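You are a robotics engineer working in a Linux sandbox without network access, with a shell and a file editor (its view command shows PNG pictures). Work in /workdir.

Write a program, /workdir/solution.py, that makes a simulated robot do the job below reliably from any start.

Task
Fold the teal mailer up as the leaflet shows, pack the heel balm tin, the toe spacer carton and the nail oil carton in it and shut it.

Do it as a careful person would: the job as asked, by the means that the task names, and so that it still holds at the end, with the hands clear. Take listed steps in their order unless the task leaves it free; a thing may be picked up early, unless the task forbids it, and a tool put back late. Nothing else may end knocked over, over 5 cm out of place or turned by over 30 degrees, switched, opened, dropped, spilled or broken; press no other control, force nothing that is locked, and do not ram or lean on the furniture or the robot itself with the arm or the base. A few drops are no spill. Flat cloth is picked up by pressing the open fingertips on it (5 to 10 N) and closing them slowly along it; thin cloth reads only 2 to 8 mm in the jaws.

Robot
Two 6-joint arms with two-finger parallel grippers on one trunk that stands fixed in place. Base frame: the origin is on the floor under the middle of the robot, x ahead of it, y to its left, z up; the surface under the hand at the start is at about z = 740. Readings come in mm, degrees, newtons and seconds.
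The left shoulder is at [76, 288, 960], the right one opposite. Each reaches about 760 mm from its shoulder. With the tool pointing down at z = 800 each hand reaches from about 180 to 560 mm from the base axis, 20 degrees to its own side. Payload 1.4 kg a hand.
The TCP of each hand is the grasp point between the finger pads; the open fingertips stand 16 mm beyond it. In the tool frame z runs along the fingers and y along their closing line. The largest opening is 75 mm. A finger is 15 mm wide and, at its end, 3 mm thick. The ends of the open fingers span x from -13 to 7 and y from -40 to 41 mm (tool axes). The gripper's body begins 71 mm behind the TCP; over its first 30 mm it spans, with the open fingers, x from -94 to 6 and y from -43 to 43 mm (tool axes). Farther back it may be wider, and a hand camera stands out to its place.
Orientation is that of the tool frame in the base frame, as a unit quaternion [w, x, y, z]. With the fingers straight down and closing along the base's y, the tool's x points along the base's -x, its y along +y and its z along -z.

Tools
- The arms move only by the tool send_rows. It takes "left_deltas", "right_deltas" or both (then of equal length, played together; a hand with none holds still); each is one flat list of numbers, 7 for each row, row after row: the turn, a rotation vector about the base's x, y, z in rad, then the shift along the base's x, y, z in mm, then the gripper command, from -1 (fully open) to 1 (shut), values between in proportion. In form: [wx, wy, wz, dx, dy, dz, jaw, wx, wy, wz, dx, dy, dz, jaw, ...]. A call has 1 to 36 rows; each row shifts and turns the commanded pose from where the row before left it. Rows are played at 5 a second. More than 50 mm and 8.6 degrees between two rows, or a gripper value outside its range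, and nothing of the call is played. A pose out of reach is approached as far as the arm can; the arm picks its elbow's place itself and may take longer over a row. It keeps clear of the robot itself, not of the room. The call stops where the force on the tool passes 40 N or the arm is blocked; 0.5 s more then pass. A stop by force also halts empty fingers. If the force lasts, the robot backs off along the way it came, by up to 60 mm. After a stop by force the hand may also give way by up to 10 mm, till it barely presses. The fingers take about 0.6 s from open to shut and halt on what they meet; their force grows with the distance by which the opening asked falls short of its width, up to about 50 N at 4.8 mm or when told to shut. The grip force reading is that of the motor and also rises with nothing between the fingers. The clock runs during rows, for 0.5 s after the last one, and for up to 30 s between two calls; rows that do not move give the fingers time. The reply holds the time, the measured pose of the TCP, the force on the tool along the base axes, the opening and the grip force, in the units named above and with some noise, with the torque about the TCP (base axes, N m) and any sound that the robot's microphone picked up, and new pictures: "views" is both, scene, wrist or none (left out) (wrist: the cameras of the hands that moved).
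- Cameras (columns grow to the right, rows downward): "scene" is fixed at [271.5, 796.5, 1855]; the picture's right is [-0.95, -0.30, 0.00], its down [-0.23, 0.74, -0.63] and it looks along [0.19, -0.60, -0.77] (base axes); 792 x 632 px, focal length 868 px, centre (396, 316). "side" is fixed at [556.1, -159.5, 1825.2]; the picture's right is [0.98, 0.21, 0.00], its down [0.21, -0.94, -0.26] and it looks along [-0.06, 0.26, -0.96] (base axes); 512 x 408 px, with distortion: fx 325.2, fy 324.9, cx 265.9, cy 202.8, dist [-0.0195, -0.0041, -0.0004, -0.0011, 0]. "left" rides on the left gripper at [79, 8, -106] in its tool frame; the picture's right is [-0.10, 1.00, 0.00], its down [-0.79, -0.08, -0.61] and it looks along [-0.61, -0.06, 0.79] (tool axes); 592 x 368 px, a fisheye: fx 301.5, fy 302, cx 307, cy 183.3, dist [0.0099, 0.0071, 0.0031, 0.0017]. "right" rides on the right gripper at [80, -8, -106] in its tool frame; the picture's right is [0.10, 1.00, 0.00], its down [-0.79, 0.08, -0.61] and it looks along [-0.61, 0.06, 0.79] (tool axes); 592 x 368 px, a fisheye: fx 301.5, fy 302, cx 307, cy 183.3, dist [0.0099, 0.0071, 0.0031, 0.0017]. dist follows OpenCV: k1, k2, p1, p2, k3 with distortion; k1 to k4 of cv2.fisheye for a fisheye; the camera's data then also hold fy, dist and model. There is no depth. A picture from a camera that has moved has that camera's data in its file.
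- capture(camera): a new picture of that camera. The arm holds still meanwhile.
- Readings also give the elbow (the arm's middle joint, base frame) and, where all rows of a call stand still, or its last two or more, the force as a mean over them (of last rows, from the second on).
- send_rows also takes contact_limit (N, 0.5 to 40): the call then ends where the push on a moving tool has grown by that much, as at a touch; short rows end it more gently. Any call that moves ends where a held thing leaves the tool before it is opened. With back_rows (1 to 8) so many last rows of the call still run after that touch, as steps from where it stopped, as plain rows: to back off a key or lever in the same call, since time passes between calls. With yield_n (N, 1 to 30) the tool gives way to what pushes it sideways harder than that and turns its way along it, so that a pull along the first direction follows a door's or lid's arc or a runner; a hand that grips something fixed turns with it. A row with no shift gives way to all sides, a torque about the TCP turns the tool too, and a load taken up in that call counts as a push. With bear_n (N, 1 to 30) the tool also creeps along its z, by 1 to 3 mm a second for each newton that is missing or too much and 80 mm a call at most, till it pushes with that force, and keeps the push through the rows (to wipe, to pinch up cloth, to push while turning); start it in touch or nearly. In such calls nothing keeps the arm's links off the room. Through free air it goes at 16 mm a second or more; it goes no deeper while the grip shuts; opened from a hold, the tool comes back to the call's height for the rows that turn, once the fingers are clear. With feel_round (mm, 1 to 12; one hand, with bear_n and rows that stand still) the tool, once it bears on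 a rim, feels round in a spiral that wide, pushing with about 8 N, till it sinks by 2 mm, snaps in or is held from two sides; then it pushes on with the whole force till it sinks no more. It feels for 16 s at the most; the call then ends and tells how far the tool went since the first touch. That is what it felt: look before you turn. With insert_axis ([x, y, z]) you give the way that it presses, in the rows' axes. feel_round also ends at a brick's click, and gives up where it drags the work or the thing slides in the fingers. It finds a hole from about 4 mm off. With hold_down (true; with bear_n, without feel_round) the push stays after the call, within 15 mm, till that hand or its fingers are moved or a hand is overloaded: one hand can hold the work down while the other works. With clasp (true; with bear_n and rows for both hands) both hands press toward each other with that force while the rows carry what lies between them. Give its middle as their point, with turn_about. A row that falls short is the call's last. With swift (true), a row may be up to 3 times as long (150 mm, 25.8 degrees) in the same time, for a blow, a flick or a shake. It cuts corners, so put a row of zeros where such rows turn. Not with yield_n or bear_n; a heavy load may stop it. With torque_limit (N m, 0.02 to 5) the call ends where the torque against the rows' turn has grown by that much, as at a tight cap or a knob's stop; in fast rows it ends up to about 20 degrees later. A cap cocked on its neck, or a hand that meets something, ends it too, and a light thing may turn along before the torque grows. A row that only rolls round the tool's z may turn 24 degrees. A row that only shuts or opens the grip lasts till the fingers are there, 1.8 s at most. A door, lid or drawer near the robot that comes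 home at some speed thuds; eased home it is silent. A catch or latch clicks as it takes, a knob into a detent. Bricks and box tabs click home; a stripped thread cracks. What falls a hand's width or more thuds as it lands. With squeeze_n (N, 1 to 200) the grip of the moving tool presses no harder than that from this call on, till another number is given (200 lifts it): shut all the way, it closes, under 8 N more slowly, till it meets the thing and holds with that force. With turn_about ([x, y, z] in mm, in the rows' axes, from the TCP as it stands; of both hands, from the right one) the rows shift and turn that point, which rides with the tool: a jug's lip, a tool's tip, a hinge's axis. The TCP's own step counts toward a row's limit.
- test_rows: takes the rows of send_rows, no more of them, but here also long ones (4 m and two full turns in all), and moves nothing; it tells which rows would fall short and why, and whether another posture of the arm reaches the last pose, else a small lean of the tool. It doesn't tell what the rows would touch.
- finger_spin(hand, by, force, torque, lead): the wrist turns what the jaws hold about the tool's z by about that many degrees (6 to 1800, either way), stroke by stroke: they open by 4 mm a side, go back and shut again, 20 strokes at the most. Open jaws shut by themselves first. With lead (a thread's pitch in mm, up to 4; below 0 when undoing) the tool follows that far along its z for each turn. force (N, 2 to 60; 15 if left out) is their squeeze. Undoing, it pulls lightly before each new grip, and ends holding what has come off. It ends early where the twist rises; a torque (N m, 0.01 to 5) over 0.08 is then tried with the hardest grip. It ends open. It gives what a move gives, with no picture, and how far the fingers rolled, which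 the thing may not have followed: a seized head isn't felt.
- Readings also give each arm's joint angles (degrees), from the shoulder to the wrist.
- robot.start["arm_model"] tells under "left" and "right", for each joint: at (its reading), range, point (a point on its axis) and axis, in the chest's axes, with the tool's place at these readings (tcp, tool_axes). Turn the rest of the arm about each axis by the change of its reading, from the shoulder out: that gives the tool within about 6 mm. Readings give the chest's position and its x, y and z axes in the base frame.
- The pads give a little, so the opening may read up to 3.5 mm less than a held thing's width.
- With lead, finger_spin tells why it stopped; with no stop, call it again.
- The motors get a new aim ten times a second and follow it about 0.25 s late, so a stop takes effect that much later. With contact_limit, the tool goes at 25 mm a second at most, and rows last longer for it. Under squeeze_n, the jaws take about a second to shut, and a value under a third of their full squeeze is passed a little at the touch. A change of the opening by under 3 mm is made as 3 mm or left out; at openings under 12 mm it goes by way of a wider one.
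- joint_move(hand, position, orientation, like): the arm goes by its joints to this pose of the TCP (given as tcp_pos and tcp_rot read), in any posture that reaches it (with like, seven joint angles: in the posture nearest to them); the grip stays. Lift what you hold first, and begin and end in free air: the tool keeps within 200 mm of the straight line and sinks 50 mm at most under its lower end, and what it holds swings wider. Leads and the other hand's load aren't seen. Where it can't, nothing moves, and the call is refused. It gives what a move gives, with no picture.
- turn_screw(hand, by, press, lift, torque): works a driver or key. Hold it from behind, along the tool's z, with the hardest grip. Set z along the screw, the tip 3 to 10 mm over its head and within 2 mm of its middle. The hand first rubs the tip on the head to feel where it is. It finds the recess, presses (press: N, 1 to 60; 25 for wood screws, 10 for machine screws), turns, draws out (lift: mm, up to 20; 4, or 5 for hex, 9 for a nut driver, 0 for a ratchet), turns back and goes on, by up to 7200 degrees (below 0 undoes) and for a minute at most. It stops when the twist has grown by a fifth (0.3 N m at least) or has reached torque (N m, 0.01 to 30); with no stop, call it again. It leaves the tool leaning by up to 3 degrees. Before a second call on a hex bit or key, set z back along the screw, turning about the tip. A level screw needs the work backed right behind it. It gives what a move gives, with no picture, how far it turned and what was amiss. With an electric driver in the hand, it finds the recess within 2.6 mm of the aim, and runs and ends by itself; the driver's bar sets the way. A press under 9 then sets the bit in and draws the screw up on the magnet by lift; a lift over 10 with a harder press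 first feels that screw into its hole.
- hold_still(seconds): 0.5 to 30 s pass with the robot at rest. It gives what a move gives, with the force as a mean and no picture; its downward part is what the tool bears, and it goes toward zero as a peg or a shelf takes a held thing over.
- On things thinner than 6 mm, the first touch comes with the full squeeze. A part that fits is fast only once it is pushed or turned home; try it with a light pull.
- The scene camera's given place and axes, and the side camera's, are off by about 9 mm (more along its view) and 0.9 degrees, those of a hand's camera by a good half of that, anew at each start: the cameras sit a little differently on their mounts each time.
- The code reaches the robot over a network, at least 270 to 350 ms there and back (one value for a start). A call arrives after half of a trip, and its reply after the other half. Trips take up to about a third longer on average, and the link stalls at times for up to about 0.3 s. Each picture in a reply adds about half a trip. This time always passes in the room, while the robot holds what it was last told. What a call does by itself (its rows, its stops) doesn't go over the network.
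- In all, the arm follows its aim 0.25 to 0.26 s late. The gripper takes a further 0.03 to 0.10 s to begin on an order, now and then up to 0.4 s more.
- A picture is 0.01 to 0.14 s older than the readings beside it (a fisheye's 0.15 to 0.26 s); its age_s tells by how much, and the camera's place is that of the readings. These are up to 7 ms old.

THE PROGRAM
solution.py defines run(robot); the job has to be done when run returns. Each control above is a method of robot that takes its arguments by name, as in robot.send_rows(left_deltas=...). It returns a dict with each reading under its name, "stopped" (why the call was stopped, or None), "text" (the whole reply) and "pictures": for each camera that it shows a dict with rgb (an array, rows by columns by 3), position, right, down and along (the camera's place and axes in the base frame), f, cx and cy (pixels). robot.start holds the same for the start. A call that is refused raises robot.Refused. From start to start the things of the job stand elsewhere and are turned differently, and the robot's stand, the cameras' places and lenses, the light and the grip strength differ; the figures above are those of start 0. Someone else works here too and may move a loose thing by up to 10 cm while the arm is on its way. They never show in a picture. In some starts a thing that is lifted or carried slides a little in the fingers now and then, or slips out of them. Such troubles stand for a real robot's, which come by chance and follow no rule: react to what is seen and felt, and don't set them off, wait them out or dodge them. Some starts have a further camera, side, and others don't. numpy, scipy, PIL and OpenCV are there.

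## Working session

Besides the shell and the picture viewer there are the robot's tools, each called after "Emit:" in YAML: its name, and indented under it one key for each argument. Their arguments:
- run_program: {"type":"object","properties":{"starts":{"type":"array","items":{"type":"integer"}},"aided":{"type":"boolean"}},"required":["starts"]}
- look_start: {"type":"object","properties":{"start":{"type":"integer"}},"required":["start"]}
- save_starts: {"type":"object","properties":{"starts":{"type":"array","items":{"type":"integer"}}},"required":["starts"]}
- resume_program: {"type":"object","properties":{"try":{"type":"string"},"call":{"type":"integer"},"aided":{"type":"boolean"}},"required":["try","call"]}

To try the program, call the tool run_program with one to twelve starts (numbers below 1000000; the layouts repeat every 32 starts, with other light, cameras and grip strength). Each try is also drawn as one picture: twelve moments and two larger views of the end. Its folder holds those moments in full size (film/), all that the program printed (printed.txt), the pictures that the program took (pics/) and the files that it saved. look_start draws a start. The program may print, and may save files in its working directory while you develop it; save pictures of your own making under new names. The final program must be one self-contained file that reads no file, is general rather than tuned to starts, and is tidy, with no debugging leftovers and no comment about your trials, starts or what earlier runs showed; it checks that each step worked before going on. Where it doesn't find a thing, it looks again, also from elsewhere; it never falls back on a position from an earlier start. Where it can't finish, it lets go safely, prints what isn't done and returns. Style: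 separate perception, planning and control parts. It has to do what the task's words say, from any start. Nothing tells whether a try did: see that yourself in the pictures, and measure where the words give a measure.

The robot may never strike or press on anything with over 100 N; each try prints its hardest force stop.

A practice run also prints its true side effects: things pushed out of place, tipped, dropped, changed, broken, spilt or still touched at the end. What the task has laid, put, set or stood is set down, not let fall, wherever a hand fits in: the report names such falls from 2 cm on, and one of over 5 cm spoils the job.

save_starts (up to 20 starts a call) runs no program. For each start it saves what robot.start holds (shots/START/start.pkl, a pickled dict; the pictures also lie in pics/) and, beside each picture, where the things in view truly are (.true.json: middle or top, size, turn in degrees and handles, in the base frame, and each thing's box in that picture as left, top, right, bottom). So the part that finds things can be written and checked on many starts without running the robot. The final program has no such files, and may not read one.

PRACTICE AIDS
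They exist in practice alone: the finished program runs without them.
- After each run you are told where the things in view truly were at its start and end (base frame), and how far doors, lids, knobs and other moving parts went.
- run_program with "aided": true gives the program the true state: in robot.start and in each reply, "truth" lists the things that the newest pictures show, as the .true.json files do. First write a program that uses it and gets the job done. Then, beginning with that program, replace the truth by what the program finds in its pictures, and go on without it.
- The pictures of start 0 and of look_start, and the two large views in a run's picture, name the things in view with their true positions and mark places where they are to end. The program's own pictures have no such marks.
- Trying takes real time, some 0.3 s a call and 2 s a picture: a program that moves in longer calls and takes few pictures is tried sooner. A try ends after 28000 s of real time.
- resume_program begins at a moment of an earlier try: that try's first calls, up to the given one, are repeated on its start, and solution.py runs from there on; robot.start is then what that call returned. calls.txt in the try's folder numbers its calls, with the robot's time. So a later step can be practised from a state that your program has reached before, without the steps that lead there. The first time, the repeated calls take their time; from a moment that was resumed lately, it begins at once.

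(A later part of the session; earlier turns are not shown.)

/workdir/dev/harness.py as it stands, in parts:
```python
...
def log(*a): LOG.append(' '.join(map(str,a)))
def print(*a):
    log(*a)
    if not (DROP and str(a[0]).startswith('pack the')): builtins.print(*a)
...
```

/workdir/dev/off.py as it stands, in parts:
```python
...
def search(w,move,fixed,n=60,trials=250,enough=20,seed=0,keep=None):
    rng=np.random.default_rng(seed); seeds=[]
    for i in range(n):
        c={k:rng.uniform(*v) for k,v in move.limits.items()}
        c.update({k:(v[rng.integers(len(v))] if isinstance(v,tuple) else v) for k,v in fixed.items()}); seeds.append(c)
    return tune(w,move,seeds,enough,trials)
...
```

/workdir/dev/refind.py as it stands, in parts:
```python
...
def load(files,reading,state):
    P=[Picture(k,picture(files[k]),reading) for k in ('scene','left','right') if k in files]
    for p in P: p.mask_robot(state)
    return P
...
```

```bash
cd /workdir && cat > dev/holdstat.py <<'E'
import pickle,numpy as np,glob,re,sys
np.set_printoptions(precision=0,suppress=True,linewidth=200)
for run in sorted(sum((glob.glob(f'runs/{a}*') for a in sys.argv[1:]),[])):
    try: log={e[0]:e for e in pickle.load(open(run+'/log.pkl','rb'))}; lines=open(run+'/trace.txt').read().split('\n')
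    except Exception: continue
    for i,l in enumerate(lines):
        if l.startswith(' = carry') and 'REFUSED' not in l:
            moves=[x for x in lines[i+1:i+9] if ' move ' in x][:2]
            n=int(re.search(r'~(\d+)',moves[0]).group(1)); h='left' if ' move l' in moves[0] else 'right'
            def ang(k):
                for j in range(k,0,-1):
                    for t in log.get(j,(0,0,0,{}))[3].get('truth',[]) or []:
                        if t['name']=='teal mailer front wall': return t['now']
            r=log[n][3]
            print(run[5:],n,'fr',ang(n-1),'F',np.array(r[h+'_force']),round(np.linalg.norm(r[h+'_force'])),moves[0].split('at')[1],'|',moves[1].split('short')[1],bool(r['stopped']))
            break
E
python3 dev/holdstat.py 071 077 083
```

```text
071_start61 35 fr 22.6 F [-2.  2. 14.] 15  [-116 -3 1] short [-32 8 -18] w 2.3 |  [4 2 6] w 2.3 False
071_start62 37 fr 19.1 F [-2.  1. 13.] 13  [-118 -0 1] short [-46 4 -27] w 2.9 |  [-3 2 1] w 2.5 False
071_start63 35 fr 24.0 F [-2. -1. 10.] 10  [-115 0 1] short [-40 -5 -19] w 2.3 |  [0 0 3] w 2.3 False
071_start64 47 fr 22.0 F [-3.  3. 17.] 17  [-116 -0 1] short [-28 11 -27] w 3.0 |  [-7 7 -2] w 2.8 False
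071_start65 35 fr 22.1 F [-2.  2. 12.] 12  [-116 -0 1] short [-40 12 -27] w 2.8 |  [-6 7 -2] w 2.6 False
071_start66 47 fr 23.7 F [-4.  3. 14.] 15  [-115 -3 1] short [-23 17 -19] w 2.2 |  [1 6 1] w 2.2 False
071_start67 35 fr 24.6 F [ 3. -1.  7.] 7  [-115 -5 1] short [-42 -13 -19] w 2.3 |  [3 -0 3] w 2.3 False
071_start68 35 fr 18.4 F [-0.  0.  1.] 1  [-43 53 44] short [0 0 0] w 2.5 |  [8 -0 4] w 25.8 True
077_start130 47 fr 23.2 F [ 0.  2. 11.] 11  [-117 -11 1] short [-24 10 -18] w 2.2 |  [2 3 1] w 2.1 False
077_start131 35 fr 23.1 F [-3. -3. 15.] 16  [-118 -18 1] short [-39 -16 -20] w 2.2 |  [2 -3 -0] w 2.2 False
077_start132 51 fr 22.6 F [-3. -1. 14.] 14  [-116 55 1] short [-44 -6 -23] w 2.5 |  [-4 -1 2] w 2.5 False
077_start133 35 fr 21.1 F [-4.  2. 17.] 18  [-116 -0 1] short [-39 14 -22] w 4.6 |  [-8 10 -1] w 2.7 False
077_start134 37 fr 19.7 F [-2. -1. 12.] 13  [-117 55 1] short [-46 2 -27] w 2.5 |  [-3 0 1] w 2.5 False
077_start135 70 fr 27.4 F [0. 1. 7.] 7  [-112 55 1] short [-26 3 -11] w 2.1 |  [7 -1 5] w 2.1 False
077_start136 59 fr 20.7 F [-5.  4. 18.] 19  [-118 -50 1] short [-47 6 -28] w 2.9 |  [-6 4 -1] w 2.5 False
077_start137 35 fr 22.8 F [-4.  4. 12.] 14  [-116 -0 1] short [-22 8 -27] w 2.9 |  [-4 5 -2] w 2.7 False
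077_start138 70 fr 26.6 F [1. 1. 7.] 7  [-113 55 1] short [-26 2 -12] w 2.2 |  [7 -2 6] w 2.2 False
077_start139 37 fr 24.2 F [-2.  2. 12.] 12  [-115 -0 1] short [-16 10 -27] w 2.9 |  [-1 9 -3] w 2.5 False
083_start164 35 fr 17.5 F [-6.  1. 15.] 16  [-118 55 1] short [-47 -6 -30] w 2.4 |  [-5 -1 -1] w 2.4 False
083_start166 65 fr 16.9 F [-3.  0. 12.] 12  [-119 0 1] short [-48 7 -26] w 2.7 |  [-2 4 3] w 2.5 False
083_start168 94 fr 26.2 F [-1.  1. 12.] 12  [-113 52 1] short [-27 2 -13] w 2.3 |  [7 0 5] w 2.0 False
083_start170 35 fr 22.7 F [-3.  1. 16.] 16  [-119 70 1] short [-37 2 -18] w 2.2 |  [1 -1 2] w 2.2 False
083_start174 70 fr 28.6 F [-0. -1.  3.] 3  [-115 70 1] short [-28 -2 -5] w 3.3 |  [1 1 5] w 3.3 False
083_start177 35 fr 24.1 F [ 2. -1.  4.] 5  [-56 -43 30] short [0 0 0] w 2.2 |  [25 10 14] w 26.2 True
083_start180 37 fr 23.8 F [-2.  1. 11.] 11  [-115 55 1] short [-39 2 -26] w 2.6 |  [-3 -0 -0] w 2.6 False
083_start181 35 fr 22.7 F [-3.  4. 12.] 13  [-116 55 1] short [-35 12 -23] w 2.5 |  [-0 5 2] w 2.5 False
083_start182 35 fr 21.9 F [-4.  2. 13.] 13  [-116 55 1] short [-43 8 -26] w 2.6 |  [-4 4 0] w 2.6 False
083_start186 35 fr 22.5 F [-6.  1. 17.] 18  [-115 -0 1] short [-43 12 -23] w 4.1 |  [-8 8 -2] w 2.6 False
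```

```bash
cd /workdir && awk '/^# pack/{f=1} f' runs/083_start182/trace.txt | cut -c1-190 | head -90; cat runs/083_start182/printed.txt | tail -12 | cut -c1-200
```

```text
# pack the heel balm tin @213 t=497 real=1043
      ~214 move l at [-31 101 72] short [-2 2 -1] w 30.6
      ~215 move l at [-81 100 154] short [2 2 -1] w 30.6
      ~216 travel l at [-97 284 271] short [2 1 3] w 30.6
      ~217 move r at [-31 -102 69] short [-3 -4 -3] w 29.4
      ~218 move r at [-80 -103 151] short [1 -1 -1] w 29.6
      ~219 travel r at [-86 -439 271] short [-1 1 -0] w 29.6
   [222] look lr 0.96 [429 71 -1] err [-10 3 0] ba=89(+1) 
# pack the heel balm tin @222 t=516 real=1077
   [222] spot True heel [749 -185 5] roll 0 bot 8 q 0.65 true [759 -187 756] 65.0 tilt 0
   [222] spot True toe  [674 -158 70] roll 0 bot 8 q 0.59 true [683 -160 756] 71.0 tilt 0
   [222] spot True nail [603 -133 75] roll 0 bot 8 q 0.64 true [612 -135 757] 76.0 tilt 0
   board [674 -162 161] q 0.66
 = draw_board Rblk=4@4/9 along=12 across=18 lean=35 
      ~223 travel r at [242 -246 43] short [-0 -4 -1] w 39.7
   [225] look r 0.93 [429 71 -1] err [-10 3 0]  
      ~226 move r at [242 -246 8] short [-6 -4 -11] w 39.7
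      ~227 move r at [214 -252 8] short [-10 -5 1] w 39.5
      ~228 move r at [192 -258 51] short [0 -2 2] w 39.7
      ~229 travel r at [-87 -436 271] short [2 -1 2] w 39.7
   [232] look lr 0.96 [429 71 -1] err [-10 2 0]  
# pack the heel balm tin @232 t=539 real=1109
   [232] spot True heel [748 -185 15] roll 0 bot 8 q 0.65 true [758 -188 756] 65.0 tilt 0
   [232] spot True toe  [681 -157 70] roll 0 bot 8 q 0.61 true [691 -157 756] 71.0 tilt 0
   [232] spot True nail [599 -134 74] roll 0 bot 8 q 0.63 true [609 -135 757] 74.0 tilt 0
   board [672 -162 -19] q 0.67
 = pack Rik=-5@0/22 lean=49 tilt=-2 skew=-6 u=-4 shift=-0 swing=0 more_lean=-5 more_tilt=-5 flip=180 facing=180 v=53 
      ~233 travel r at [333 -255 71] short [5 -3 -1] w 74.6
   [234] look_at heel [777 -208 15] roll 0 bot 8 q 0.63 true [758 -188 756] 65.0 tilt 0
pack the heel balm tin: the heel balm tin has moved
      ~235 move r at [328 -257 68] short [2 -2 6] w 74.6
      ~236 move r at [291 -264 121] short [4 2 10] w 74.6
      ~237 travel r at [-87 -436 271] short [0 -1 2] w 74.6
   [240] look lr 0.96 [429 71 -1] err [-10 2 0]  
# pack the heel balm tin @240 t=562 real=1141
   [240] spot True heel [748 -185 -12] roll 0 bot 8 q 0.65 0.13 0.28 0.13 true [758 -188 756] 65.0 tilt 0
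 = hover Lik=12@0/1 lean=43 swing=-21 distance=266 
      ~242 travel r at [253 -239 111] short [-2 -3 0] w 74.6
   [244] look r 0.92 [429 71 -1] err [-10 2 0]  
      ~245 travel r at [-87 -435 271] short [-1 1 2] w 74.6
   [245] spot True heel [751 -186 80] roll 0 bot 8 q 0.59 0.10 0.38 0.05 true [758 -188 756] 65.0 tilt 0
   [245] spot True toe  [684 -155 66] roll 0 bot 8 q 0.56 true [691 -157 756] 71.0 tilt 0
   [245] spot True nail [600 -133 74] roll 0 bot 8 q 0.58 true [609 -135 757] 74.0 tilt 0
   board [674 -161 -199] q 0.60 [684 -161 744] 70.0
 = pack Rbox=-7@15/22 lean=49 tilt=7 skew=1 u=-4 shift=1 swing=-5 more_lean=-12 more_tilt=1 flip=120 facing=-90 v=53 
      ~246 travel r at [336 -255 73] short [3 -6 -8] w 74.6
   [247] look_at heel [775 -200 80] roll 0 bot 8 q 0.65 true [758 -188 756] 65.0 tilt 0
pack the heel balm tin: the heel balm tin has moved
      ~248 move r at [330 -256 72] short [-1 1 4] w 74.6
      ~249 move r at [293 -266 125] short [1 6 10] w 74.6
      ~250 travel r at [-87 -435 271] short [1 0 -1] w 74.6
   [253] look lr 0.96 [429 71 -1] err [-10 2 0]  
# pack the heel balm tin @253 t=597 real=1186
   [253] spot True heel [748 -185 103] roll 0 bot 8 q 0.65 0.13 0.24 0.13 true [758 -188 756] 65.0 tilt 0
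 = hover Lik=12@0/1 lean=43 swing=-21 distance=266 
      ~254 travel r at [253 -239 111] short [-1 -2 0] w 74.6
   [256] look r 0.92 [429 71 -1] err [-10 2 0]  
      ~257 travel r at [-87 -435 271] short [1 0 5] w 74.6
   [257] spot True heel [751 -186 79] roll 0 bot 8 q 0.57 0.10 0.37 0.10 true [758 -188 756] 65.0 tilt 0
   [257] spot True toe  [685 -155 66] roll 0 bot 8 q 0.55 true [691 -157 756] 71.0 tilt 0
   [257] spot True nail [600 -133 74] roll 0 bot 8 q 0.59 true [609 -135 757] 74.0 tilt 0
   board [674 -161 -199] q 0.59 [684 -161 744] 70.0
 = pack Rbox=-8@15/22 lean=49 tilt=7 skew=1 u=-4 shift=1 swing=-3 more_lean=-12 more_tilt=2 flip=120 facing=-90 v=53 
      ~259 travel r at [336 -254 73] short [6 -1 -1] w 74.6
   [260] look_at heel [781 -206 79] roll 0 bot 8 q 0.59 true [758 -188 756] 65.0 tilt 0
pack the heel balm tin: the heel balm tin has moved
      ~261 move r at [330 -255 72] short [6 -2 18] w 74.6
      ~262 move r at [293 -265 125] short [3 6 13] w 74.6
      ~264 travel r at [-87 -435 271] short [2 2 -6] w 74.6
   [267] look lr 0.96 [429 71 -1] err [-10 2 0]  
# pack the heel balm tin @267 t=634 real=1236
   [267] spot True heel [749 -185 -20] roll 0 bot 8 q 0.65 0.13 0.27 0.13 true [758 -188 756] 65.0 tilt 0
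 = hover Lik=12@0/1 lean=43 swing=-21 distance=266 
      ~269 travel r at [253 -239 111] short [-4 0 -1] w 74.6
   [271] look r 0.91 [429 71 -1] err [-10 2 0]  
      ~272 travel r at [-87 -435 271] short [2 0 0] w 74.6
   [272] spot True heel [751 -185 155] roll 0 bot 8 q 0.55 0.10 0.44 0.10 true [758 -188 756] 65.0 tilt 0
   [272] spot True toe  [685 -154 -293] roll 0 bot 8 q 0.54 true [691 -157 756] 71.0 tilt 0
   [272] spot True nail [600 -132 74] roll 0 bot 8 q 0.59 true [609 -135 757] 74.0 tilt 0
   board [675 -161 -378] q 0.57 [684 -161 744] 70.0
 = pack Rik=-7@0/22 lean=49 tilt=-5 skew=-1 u=-4 shift=-0 swing=-0 more_lean=-6 more_tilt=-2 flip=30 facing=180 v=53 
      ~274 travel r at [336 -254 72] short [6 -4 -3] w 74.6
   [275] look_at heel [781 -205 155] roll 0 bot 8 q 0.59 true [758 -188 756] 65.0 tilt 0
pack the heel balm tin: the heel balm tin has moved
      ~276 move r at [329 -255 72] short [-0 12 11] w 74.6
      ~277 move r at [292 -261 124] short [2 -1 11] w 74.6
      ~278 travel r at [-87 -435 271] short [-0 1 -1] w 74.6
   [281] look lr 0.96 [429 71 -1] err [-10 2 0]  
# pack the heel balm tin @281 t=671 real=1283
   [281] spot True heel [749 -185 16] roll 0 bot 8 q 0.65 0.13 0.29 0.13 true [758 -188 756] 65.0 tilt 0
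stopped
wall 04:22:13 04:46:42 calls 336 time 813.6 real 1469
```

```bash
cd /workdir && sed -n 1,135p src/56_moves2.py; diff <(sed -n '/def look_at/,/^def check_unmoved/p' src_ctx15a/60_control.py) <(sed -n '/def look_at/,/^def check_unmoved/p' src/60_control.py); sed -n '/def pack(self/,/def perform_on_lid/p' src_ctx15a/70_job.py
```

```text
class Load:
    """An item between the right hand's fingers; `flip` is the camera's azimuth in the item's frame."""

    def __init__(self, item, flip, lean, tilt):
        self.item, self.flip, self.lean, self.tilt = item, flip, lean, tilt
        self.width = 2 * item.half[1]

    def way(self, spot, azimuth, more_lean=0., more_tilt=0., **more):
        """The waypoint at which the lowest corner of the fingertips is level with a spot between them."""
        lean, tilt = self.lean + more_lean, self.tilt + more_tilt
        return Way(spot + .5 * self.width * abs(sin(tilt)) * Z, leaning(azimuth, lean, tilt),
                   vec(7. * np.tanh(self.lean / 5.), 0., 16.), **more)


@tunable(lean=(-15, -12, 45), swing=(-100, 0, 100), distance=(230, 270, 360))
def hover(m, spot, lean, swing, distance):
    """Holds the right hand's camera over a spot on the table, with the open fingers beside it in the picture."""
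    x, y, _ = shoulder('right') - spot
    R = leaning(np.degrees(np.arctan2(y, x)) + swing, lean, 0.)
    m.reach('right', Way(R @ (TIP - LENS - distance * ry(-14.) @ Z), R, TIP, OPEN, frame=spot * (X + Y)))


def descend(m, *stages):
    """Goes down stage by stage, so that a hand that is caught on something does not wind up and then strike."""
    for ways in stages:
        m.check_down('right', 'the right hand', 12.)
        m.move('right', *ways)


@tunable(lean=(34, 38, 46), tilt=(-9, 0, 9), skew=(-16, 0, 16))
def pick_up(m, item, flip, lean, tilt, skew):
    """Takes a carton off its middle, so that it will lie farther back in the mailer than the fingers can go."""
    load, spot = Load(item, flip, lean, tilt), 9. * (not item.disc) * heading(flip)
    turn, origin = frame_of(item.place)
    sides = origin + (spot + np.outer((.5, -.5), load.width * heading(flip + 90.))) @ turn.T
    others = [block for block in m.blocks if block is not item]
    gap = min([33.] + [block.gap(sides).min() for block in others if block.top > item.bottom])
    spare = max(gap - 3., 8.)

    def gripping(height, **more):
        return load.way(spot + height * Z, flip + skew, frame=item.place, **more)

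    m.reach('right', gripping(item.top + 45., opening=min(load.width + 30. + .5 * abs(skew), OPEN)))
    m.look_at(item)
    m.blocks = others
    descend(m, [gripping(item.top + 12., opening=min(load.width + spare + .5 * abs(skew), OPEN), step=12.)],
            [gripping(item.bottom + 2., step=6.), Way(opening=load.width + min(spare, 12.), rows=2)], [TOUCH_DOWN])
    m.move('right', Way(opening=load.width, shut=True), still=6, squeeze=item.squeeze)
    held = m.width('right', load.width)
    load.width = min(item.size[1:], key=lambda width: abs(width - held))
    m.check_grip('right', load.width - 5., load.width + 5.)
    m.load = load
    m.move('right', Way(force=NO_FORCE), gripping(item.bottom + 20., step=8.), gripping(item.top + 45.))
    m.check_grip('right', load.width / 2, OPEN)


def room_to_take(m, item, place):
    """The room that there would be for taking an item, if the mailer stood at a place."""
    trial = Rehearsal(m)
    trial.box.place = place
    return tune(trial, pick_up, [dict(item=item, flip=flip) for flip in item.flips])[1]


def set_down(m, spot, rise, *axes, frame=None):
    load = m.load

    def over(height, **more):
        return load.way(spot + height * Z, *axes, frame=frame, **more)

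    m.reach('right', over(rise, shut=True))
    if frame is None:
        m.look('right')
    m.check_grip('right', load.width / 2, OPEN)
    descend(m, [over(rise - 10.), over(55., step=15.)], [over(25., step=15.)], [over(2., step=6.), TOUCH_DOWN])
    m.load = None
    m.move('right', Way(force=-Z, opening=load.width + 8., shut=False, rows=3), over(25., force=NO_FORCE, step=8.),
           over(rise))


@tunable(u=(-9, -4, 2), shift=(-3, 0, 3), swing=(-12, 0, 12), more_lean=(-12, -4, 12), more_tilt=(-15, 0, 15))
def put_in(m, v, facing, u, shift, swing, more_lean, more_tilt):
    """Sets the load down on the mailer's base, with the camera toward the azimuth `facing`."""
    set_down(m, vec(u, v + shift, CARD), 95., facing + swing, more_lean, more_tilt)


@tunable(**dict(pick_up.limits, lean=(-15, 38, 49)), **put_in.limits)
def pack(m, item, flip, lean, tilt, skew, **placing):
    pick_up(m, item, flip, lean, tilt, skew)
    put_in(m, **placing)


@tunable(along=(-90, 0, 90), across=(-40, 0, 40), lean=(0, 30, 42))
def draw_board(m, board, along, across, lean):
    """Draws the board a little toward the right shoulder, for an item that lies out of reach."""
    home = unit((shoulder('right') - board.place) * (X + Y)) @ rz(m.box.place[2])
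    spot = m.box.relative(board.place + rz(board.place[2]) @ vec(along, across, 0.)) * (X + Y) + board.top * Z
    press_down(m, 'right', spot, leaning(np.degrees(np.arctan2(home[1], home[0])), lean, 0.), 40., 7.)
    m.move('right', Way(spot + 28 * home, force=3 * home - 7 * Z, step=5.), still=1)
    lift_off(m, 'right')


def clamping(m, name, spot, approach, camera, folds, **more):
    """The waypoint with a finger on each face of a panel, both pointing to an azimuth of the flat blank."""
    R, p = (part[INDEX[name]] for part in panel_frames(m.box.folded(folds).angles))
    y, z = camera * R[:, 2], R @ heading(approach)
    return Way(R @ vec(*spot, 0.) + p, np.c_[np.cross(y, z), y, z], TIP, folds=folds, **more)


def hold_tuck(m, side, camera, lean, along):
    """Clamps the upright tuck; gives the function for the waypoints that move it."""
    def holding(folds, **more):
        return clamping(m, 'tuck', (274., side * along), 180. + side * lean, side * camera, folds, **more)

    def as_it_stands():
        return Way(holding({}).at, holding({'lid': max(m.box['lid'] + m.box['tuck'], -3.), 'tuck': 0.}).R)

    hand, grip = FLANK[side], as_it_stands()
    m.reach(hand, Way(grip.at - 62 * grip.R[:, 2], grip.R, TIP, 50., touch={'tuck': ANYHOW, 'lid': ANYHOW}))
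    m.look(hand)
    grip = as_it_stands()
    m.move(hand, Way(grip.at - 50 * grip.R[:, 2], grip.R), Way(grip.at, step=12.), Way(opening=4., rows=4),
           Way(shut=True), still=2, squeeze=HARDEST_GRIP)
    m.check_grip(hand, .3, 9.)
    m.move(hand, holding({'lid': 0., 'tuck': 0.}, force=-6 * Z))
    return holding


@tunable(lean=(0, 50, 65), along=(25, 52, 68), **sweep_limits((1, 40, 200), (-53, 0, 252)))
def fold_wing(m, side, camera, lean, along, angle, **postures):
    """One hand holds the lid by its tuck, the other folds a wing so far over that it stays square."""
    hold_tuck(m, -side, camera, lean, along)
    spot = vec(196., side * 133.)
    sweep(m, side, FLANK[side] + ' wing', (spot, spot), 170., angle, postures, brace=.5)
15c15
<         check_unmoved(item.name, expected, place, 40., 16.)
---
>         check_unmoved(item.name, expected, place, 18., 16.)
    def pack(self, item):
        m, v = self.m, self.slot(item)
        facings = (-90, -135, 180) if item.round else (180,)
        if m.load:
            self.perform(put_in, *(dict(facing=facing) for facing in facings), v=v)
        else:
            if self.bring(FOR_THE_LID):
                return
            if m.grips:
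                return self.free(*SIDE)
            if not self.locate(item):
                raise Trouble(f'the {item.name} is not seen')
            self.find_board([self.board.place])
            if self.packed(item):
                return
            if np.linalg.norm((item.place - shoulder('right'))[:2]) > REACH and not self.count['board']:
                self.perform(draw_board, board=self.board)
                self.count['board'] += 1
                return
            self.perform(pack, *(dict(flip=flip, facing=facing, lean=lean) for facing in facings
                                 for lean in ((20, 38) if item.round else (38,))
                                 for flip in range(0, 360, 30 if item.round else 180)), item=item, v=v)
        self.count[item] += 1
        self.note(item, self.box.absolute(v * Y))
        m.blocks = [self.board, *self.items]
        self.stand_back()
        self.locate(item)

    def perform_on_lid(self, move, **choice):
```

```bash
cd /workdir && cat > dev/lookatstat.py <<'E'
import glob,re,sys,numpy as np
rows=[]
for f in sorted(glob.glob('runs/0[6-9]*/trace.txt')):
    last={}
    for l in open(f):
        m=re.match(r'\s+\[(\d+)\] (spot True|look_at) (\w+)\s+\[([^\]]*)\].*true \[([^\]]*)\]',l)
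        if not m: continue
        p=np.array(m.group(4).split(),float); t=np.array(m.group(5).split(),float)
        if m.group(2)=='look_at' and m.group(3) in last:
            q,tq=last[m.group(3)]
            rows.append((np.hypot(t[0]-76,t[1]+288),f[5:-10],m.group(3),(p-q)[:2],(p-t)[:2],(q-tq)[:2],np.linalg.norm((t-tq)[:2])))
        elif m.group(2)!='look_at': last[m.group(3)]=p,t
d=np.array([np.linalg.norm(r[3]) for r in rows]); R=np.array([r[0] for r in rows])
for lo,hi in ((0,400),(400,500),(500,580),(580,640),(640,800)):
    k=(R>=lo)&(R<hi); print(lo,hi,k.sum(),np.percentile(d[k],[50,90,100]).round())
for r,x in zip(rows,d):
    if x>15: print(round(r[0]),*r[1:6],round(r[6]))
E
python3 dev/lookatstat.py; grep -l draw_board runs/0[5-8]*/trace.txt
```

```text
0 400 167 [ 4. 13. 36.]
400 500 78 [ 3. 11. 25.]
500 580 28 [ 3. 12. 26.]
580 640 1 [2. 2. 2.]
640 800 8 [38. 48. 50.]
528 062_start14 nail [20.  5.] [ 2. 10.] [-18.   5.] 0
529 062_start14 nail [25.  7.] [ 7. 11.] [-18.   4.] 0
221 062_start14 heel [  5. -22.] [2. 3.] [-3. 25.] 0
172 062_start26 heel [  1. -19.] [0. 2.] [-1. 21.] 0
221 069_start46 heel [  5. -17.] [0. 4.] [-5. 21.] 0
381 071_start62 heel [ 9. 14.] [-9.  2.] [-18. -12.] 0
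342 071_start63 toe [ 2. 20.] [-1. -8.] [ -3. -28.] 0
424 071_start65 toe [-25.   1.] [-38.   6.] [-13.   5.] 0
425 071_start65 toe [  4. -19.] [-1.  3.] [-5. 22.] 0
425 071_start65 toe [-11. -17.] [-14.   8.] [-3. 25.] 0
425 071_start65 toe [ -2. -16.] [-6. 10.] [-4. 26.] 0
425 071_start65 toe [10. 14.] [-28.  25.] [-38.  11.] 0
425 071_start65 toe [12. 12.] [-22.  24.] [-34.  12.] 0
307 071_start66 toe [19. 12.] [11. 19.] [-8.  7.] 0
397 071_start67 toe [-9. 35.] [-27.  24.] [-18. -11.] 0
380 077_start137 nail [ -3. -16.] [-6. -5.] [-3. 11.] 0
269 077_start139 toe [ -1. -32.] [-16.  -8.] [-21.  -6.] 31
269 079_start139 toe [ -2. -30.] [-15.  -6.] [-19.  -6.] 31
233 083_start180 toe [  0. -31.] [-11. -19.] [-11.  12.] 0
159 083_start180 nail [  0. -28.] [-11. -19.] [-11.   9.] 0
689 083_start182 heel [ 29. -23.] [ 19. -20.] [-10.   3.] 0
689 083_start182 heel [ 24. -14.] [ 17. -12.] [-7.  2.] 0
689 083_start182 heel [ 30. -20.] [ 23. -18.] [-7.  2.] 0
689 083_start182 heel [ 30. -20.] [ 23. -17.] [-7.  3.] 0
689 083_start182 heel [ 32. -23.] [ 26. -19.] [-6.  4.] 0
689 083_start182 heel [ 41. -24.] [ 35. -19.] [-6.  5.] 0
689 083_start182 heel [ 41. -28.] [ 34. -23.] [-7.  5.] 0
689 083_start182 heel [ 38. -22.] [ 31. -18.] [-7.  4.] 0
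runs/053_start22/trace.txt
runs/083_start182/trace.txt
```

```bash
cd /workdir && awk '/^# pack the heel/{f=1} /^# bend/{f=0} f' runs/053_start22/trace.txt | cut -c1-170 | head -50; python3 - <<'E'
import pickle,numpy as np
log={e[0]:e for e in pickle.load(open('runs/083_start182/log.pkl','rb'))}
for n in (223,226,233,242,246,259):
    r=log[n][3]; print(n,r['right_tcp_pos'],r['right_joint angles'],r['right_force'],[l for l in r['text'].split('\n') if 'reach' in l])
E
python3 dev/pic.py 083:182 2 1 - 225 234 244 247; sed -n 1,110p src/40_sight.py
```

```text
# pack the heel balm tin @282 t=676 real=1575
   [282] spot True heel [748 -183 107] top 25 q 0.49 true [759 -187 756] 65.0 tilt 0
   board [675 -155 160] q 0.45
 = draw_board Lik=11@0/9 along=19 across=0 lean=34 
      ~283 travel r at [241 -229 43] short [-3 -5 -2] w 38.4
   [285] look r 0.91 [421 70 1] err [-12 4 0]  
      ~286 move r at [241 -229 8] short [4 -2 1] w 38.4
      ~287 move r at [214 -235 8] short [-9 -5 1] w 38.4
      ~288 move r at [192 -239 51] short [1 -2 -1] w 38.4
      ~289 travel r at [-94 -433 271] short [4 -1 2] w 38.4
   [292] look lr 0.95 [421 70 1] err [-11 4 0]  
# pack the heel balm tin @292 t=699 real=1598
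   [292] spot True heel [743 -183 -61] top 25 q 0.50 true [755 -188 756] 65.0 tilt 0
   board [669 -156 161] q 0.44
 = pack Rblk=2@17/22 lean=49 tilt=-7 skew=0 u=-3 shift=1 swing=2 more_lean=-10 more_tilt=-1 flip=240 facing=-135 v=2 
      ~293 travel r at [326 -265 73] short [-2 -7 -7] w 75.0
   [294] look_at heel [765 -208 -61] top 25 q 0.57 true [755 -188 756] 65.0 tilt 0
pack the heel balm tin: the heel balm tin has moved
      ~295 move r at [288 -268 124] short [4 -1 9] w 75.0
      ~296 travel r at [-94 -433 271] short [1 0 1] w 75.0
   [299] look lr 0.95 [421 70 1] err [-11 4 0]  
# pack the heel balm tin @299 t=718 real=1631
   [299] spot True heel [744 -182 -145] top 25 q 0.50 true [755 -188 756] 65.0 tilt 0
   board [667 -161 162] q 0.45
 = pack Rik=-1@0/22 lean=49 tilt=-5 skew=-0 u=-1 shift=0 swing=2 more_lean=-9 more_tilt=-4 flip=330 facing=-135 v=2 
      ~301 travel r at [328 -264 72] short [2 -3 -2] w 75.0
   [302] look_at heel [773 -211 -145] top 25 q 0.54 true [755 -188 756] 65.0 tilt 0
pack the heel balm tin: the heel balm tin has moved
      ~303 move r at [289 -269 123] short [5 -2 18] w 75.0
      ~304 travel r at [-94 -433 271] short [2 0 1] w 75.0
   [307] look lr 0.96 [421 70 1] err [-11 4 0]  
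# pack the heel balm tin @307 t=738 real=1656
   [307] spot True heel [744 -182 -41] top 25 q 0.51 true [755 -188 756] 65.0 tilt 0
   board [667 -161 162] q 0.45
 = pack Rik=-1@0/23 lean=49 tilt=5 skew=-1 u=1 shift=0 swing=-1 more_lean=-11 more_tilt=-8 flip=240 facing=-135 v=2 
      ~308 travel r at [328 -264 72] short [3 -5 2] w 75.0
   [309] look_at heel [766 -193 -41] top 25 q 0.56 true [755 -188 756] 65.0 tilt 0
      ~310 move r at [350 -276 12] short [12 6 -3] w 75.0
      ~311 move r at [350 -276 12] short [14 -3 0] w 48.4
      ~312 move r at [350 -276 72] short [21 13 12] w 48.4
      ~314 travel r at [1 3 99] short [-1 -1 3] w 48.4
   [316] look r 0.85 [421 70 1] err [-9 3 1]  
      ~317 move r at [1 3 6] short [-3 -1 -2] w 48.4
      ~318 move r at [1 3 99] short [-4 -1 -0] w 57.7
      ~319 travel r at [-97 -432 271] short [-1 3 2] w 57.7
   [322] look lr 0.96 [420 71 1] err [-12 4 0]  
   [322] spot True heel [413 79 21] top 20 q 0.60 true [426 77 752] 88.0 tilt 0
   [325] look lr 0.96 [420 71 1] err [-12 4 0]  
223 [663.2, -171.3, 806.6] [12.3, 63.7, 0.0, 52.5, 25.7, 90.6, -1.1] [-5.1, -0.9, 1.6] []
226 [668.1, -171.4, 782.5] [12.2, 65.1, 0.0, 56.3, 18.3, 90.6, -0.9] [-4.0, -0.4, 11.7] []
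233 [744.8, -183.9, 835.4] [9.6, 81.8, 0.0, 17.3, 29.1, 90.2, 1.0] [-0.3, 0.6, 1.2] []
242 [667.1, -163.0, 868.6] [16.5, 58.5, 0.0, 51.0, 29.1, 109.4, 20.4] [-6.3, -1.4, -0.3] []
246 [748.7, -180.5, 846.3] [9.9, 81.5, 0.0, 16.4, 28.9, 86.8, -13.6] [-1.0, 0.2, 0.7] []
259 [745.8, -185.3, 838.1] [9.8, 80.9, 0.0, 18.6, 28.5, 87.9, -12.7] [-1.6, -1.1, 0.3] []
# ======================================================================
# Perception: pictures, and the mailer's edges in them
# ======================================================================

# What is estimated: each camera's error on its mount (shift, turn), each arm's lasting and
# passing joint offsets, the mailer's place and its crease angles.
MOUNT = {'scene': slice(0, 6), 'left': slice(6, 12), 'right': slice(12, 18)}
OFFSET = {'left': slice(18, 24), 'right': slice(24, 30)}
PLAY = {'left': slice(30, 36), 'right': slice(36, 42)}
PLACE, ANGLES = slice(42, 45), slice(45, 45 + len(PANELS))
OUTLINE, CUT, FOLD = range(3)


class Picture:
    """A picture, white-balanced, with the lens and the given pose of its camera."""

    def __init__(self, camera, data, reading):
        self.camera = camera
        U, _, V = np.linalg.svd(np.c_[data['right'], data['down'], data['along']])
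        self.R, self.p = U @ V, vec(*data['position'])
        self.focal = vec(data['f'], data.get('fy', data['f']))
        self.centre = vec(data['cx'], data['cy']) - .5
        self.fisheye = data['dist'] if data.get('model') == 'fisheye' else None
        self.joints = {hand: inverse(hand, *tool_pose(reading, hand))[0] for hand in SIDE}
        self.openings = {hand: reading[hand + '_width'] for hand in SIDE}
        rgb = cv2.GaussianBlur(data['rgb'].astype('f'), (0, 0), .7)
        high, low = rgb.max(2), rgb.min(2)
        grey = (low > 70.) & (high < 250.) & (low > .74 * high)
        if grey.sum() > 1000:
            white = np.median(rgb[grey] / rgb[grey].mean(1, keepdims=True), 0)
            rgb /= white
        self.rgb = rgb
        red, green, blue = np.moveaxis(rgb, 2, 0)
        self.shades = np.dstack([(green + blue) / 2 - red, (green + blue) / 2, np.abs(green - blue)])
        self.hidden = np.zeros(rgb.shape[:2], 'f')

    def pose(self, states):
        """The camera's true axes and place according to (a stack of) states."""
        R, p = self.R, self.p
        if self.camera in SIDE:
            q = self.joints[self.camera]
            *_, p_read, R_read = forward(self.camera, q)
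            *_, p_true, R_true = forward(self.camera, q + joint_offsets(states, self.camera))
            turn = R_true @ R_read.T
            R, p = turn @ R, p_true + turn @ (p - p_read)
        error = states[..., MOUNT[self.camera]]
        return (R @ rx(error[..., 3]) @ ry(error[..., 4]) @ rz(error[..., 5]),
                p + apply(R, error[..., :3]))

    def project(self, states, points):
        """Column and row of points (..., n, 3) of the robot's frame."""
        R, p = self.pose(states)
        seen = (points - p[..., None, :]) @ R
        if self.fisheye is None:
            return seen[..., :2] / np.maximum(seen[..., 2:], 1.) * self.focal + self.centre
        off_axis = np.linalg.norm(seen[..., :2], axis=-1, keepdims=True) + 1e-9
        angle = np.arctan2(off_axis, seen[..., 2:])
        bent = angle * np.polyval([*self.fisheye[::-1], 1.], angle ** 2)
        return seen[..., :2] * bent / off_axis * self.focal + self.centre

    def sample(self, image, pixels, outside=0.):
        return cv2.remap(image, pixels.astype('f'), None, cv2.INTER_LINEAR,
                         borderMode=cv2.BORDER_CONSTANT, borderValue=outside)

    def mask_robot(self, state):
        """Marks the pixels in which the arms may be."""
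        hidden = np.zeros(self.hidden.shape, np.uint8)
        for hand, q in self.joints.items():
            balls = arm_balls(hand, (q + joint_offsets(state, hand))[None], vec(self.openings[hand]))[0]
            keep = IS_HAND | (hand != self.camera)
            R, p = self.pose(state)
            distances = np.linalg.norm(balls - p, axis=1)
            keep &= (balls - p) @ R[:, 2] > .3 * distances
            radii = self.focal[0] * (RADII + 2.) / distances + 2.
            for centre, radius in zip(self.project(state, balls)[keep], radii[keep]):
                cv2.circle(hidden, (int(centre[0] + .5), int(centre[1] + .5)), int(radius + .5), 1, -1)
        self.hidden = cv2.morphologyEx(hidden, cv2.MORPH_CLOSE, np.ones((9, 9), np.uint8)).astype('f')

    def behind_mailer(self, state, height):
        """The pixels in which the mailer hides whatever is lower than some height."""
        R, p = placed_frames(state)
        points = apply(R[EDGE_PANEL], EDGE_POINT) + p[EDGE_PANEL]
        pixels = np.clip(self.project(state, points), -2000., 2000.).astype(np.int32)
        high, mask = points[:, 2] > TABLE_Z + height, np.zeros(self.hidden.shape, np.uint8)
        for panel in np.unique(EDGE_PANEL[high]):
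            cv2.fillPoly(mask, [pixels[high & (EDGE_PANEL == panel)]], 1)
        return mask


def tool_pose(reading, hand):
    return vec(*reading[hand + '_tcp_pos']), from_quaternion(reading[hand + '_tcp_rot'])


def joint_offsets(states, hand):
    return states[..., OFFSET[hand]] + states[..., PLAY[hand]]


def ramp(value, low, high):
    return np.clip((value - low) / (high - low), 0., 1.)


def tealness(shades):
    chroma, brightness, hue_off = np.moveaxis(shades, -1, 0)
    return ramp((chroma - .7 * hue_off) / (brightness + 8.), .15, .35)


def border_samples(spacing=5.):
    """Points on the panels' borders: panel, point, outward normal, and the crease there (0: a cut)."""
    found = []
    for i, panel in enumerate(PANELS):
```

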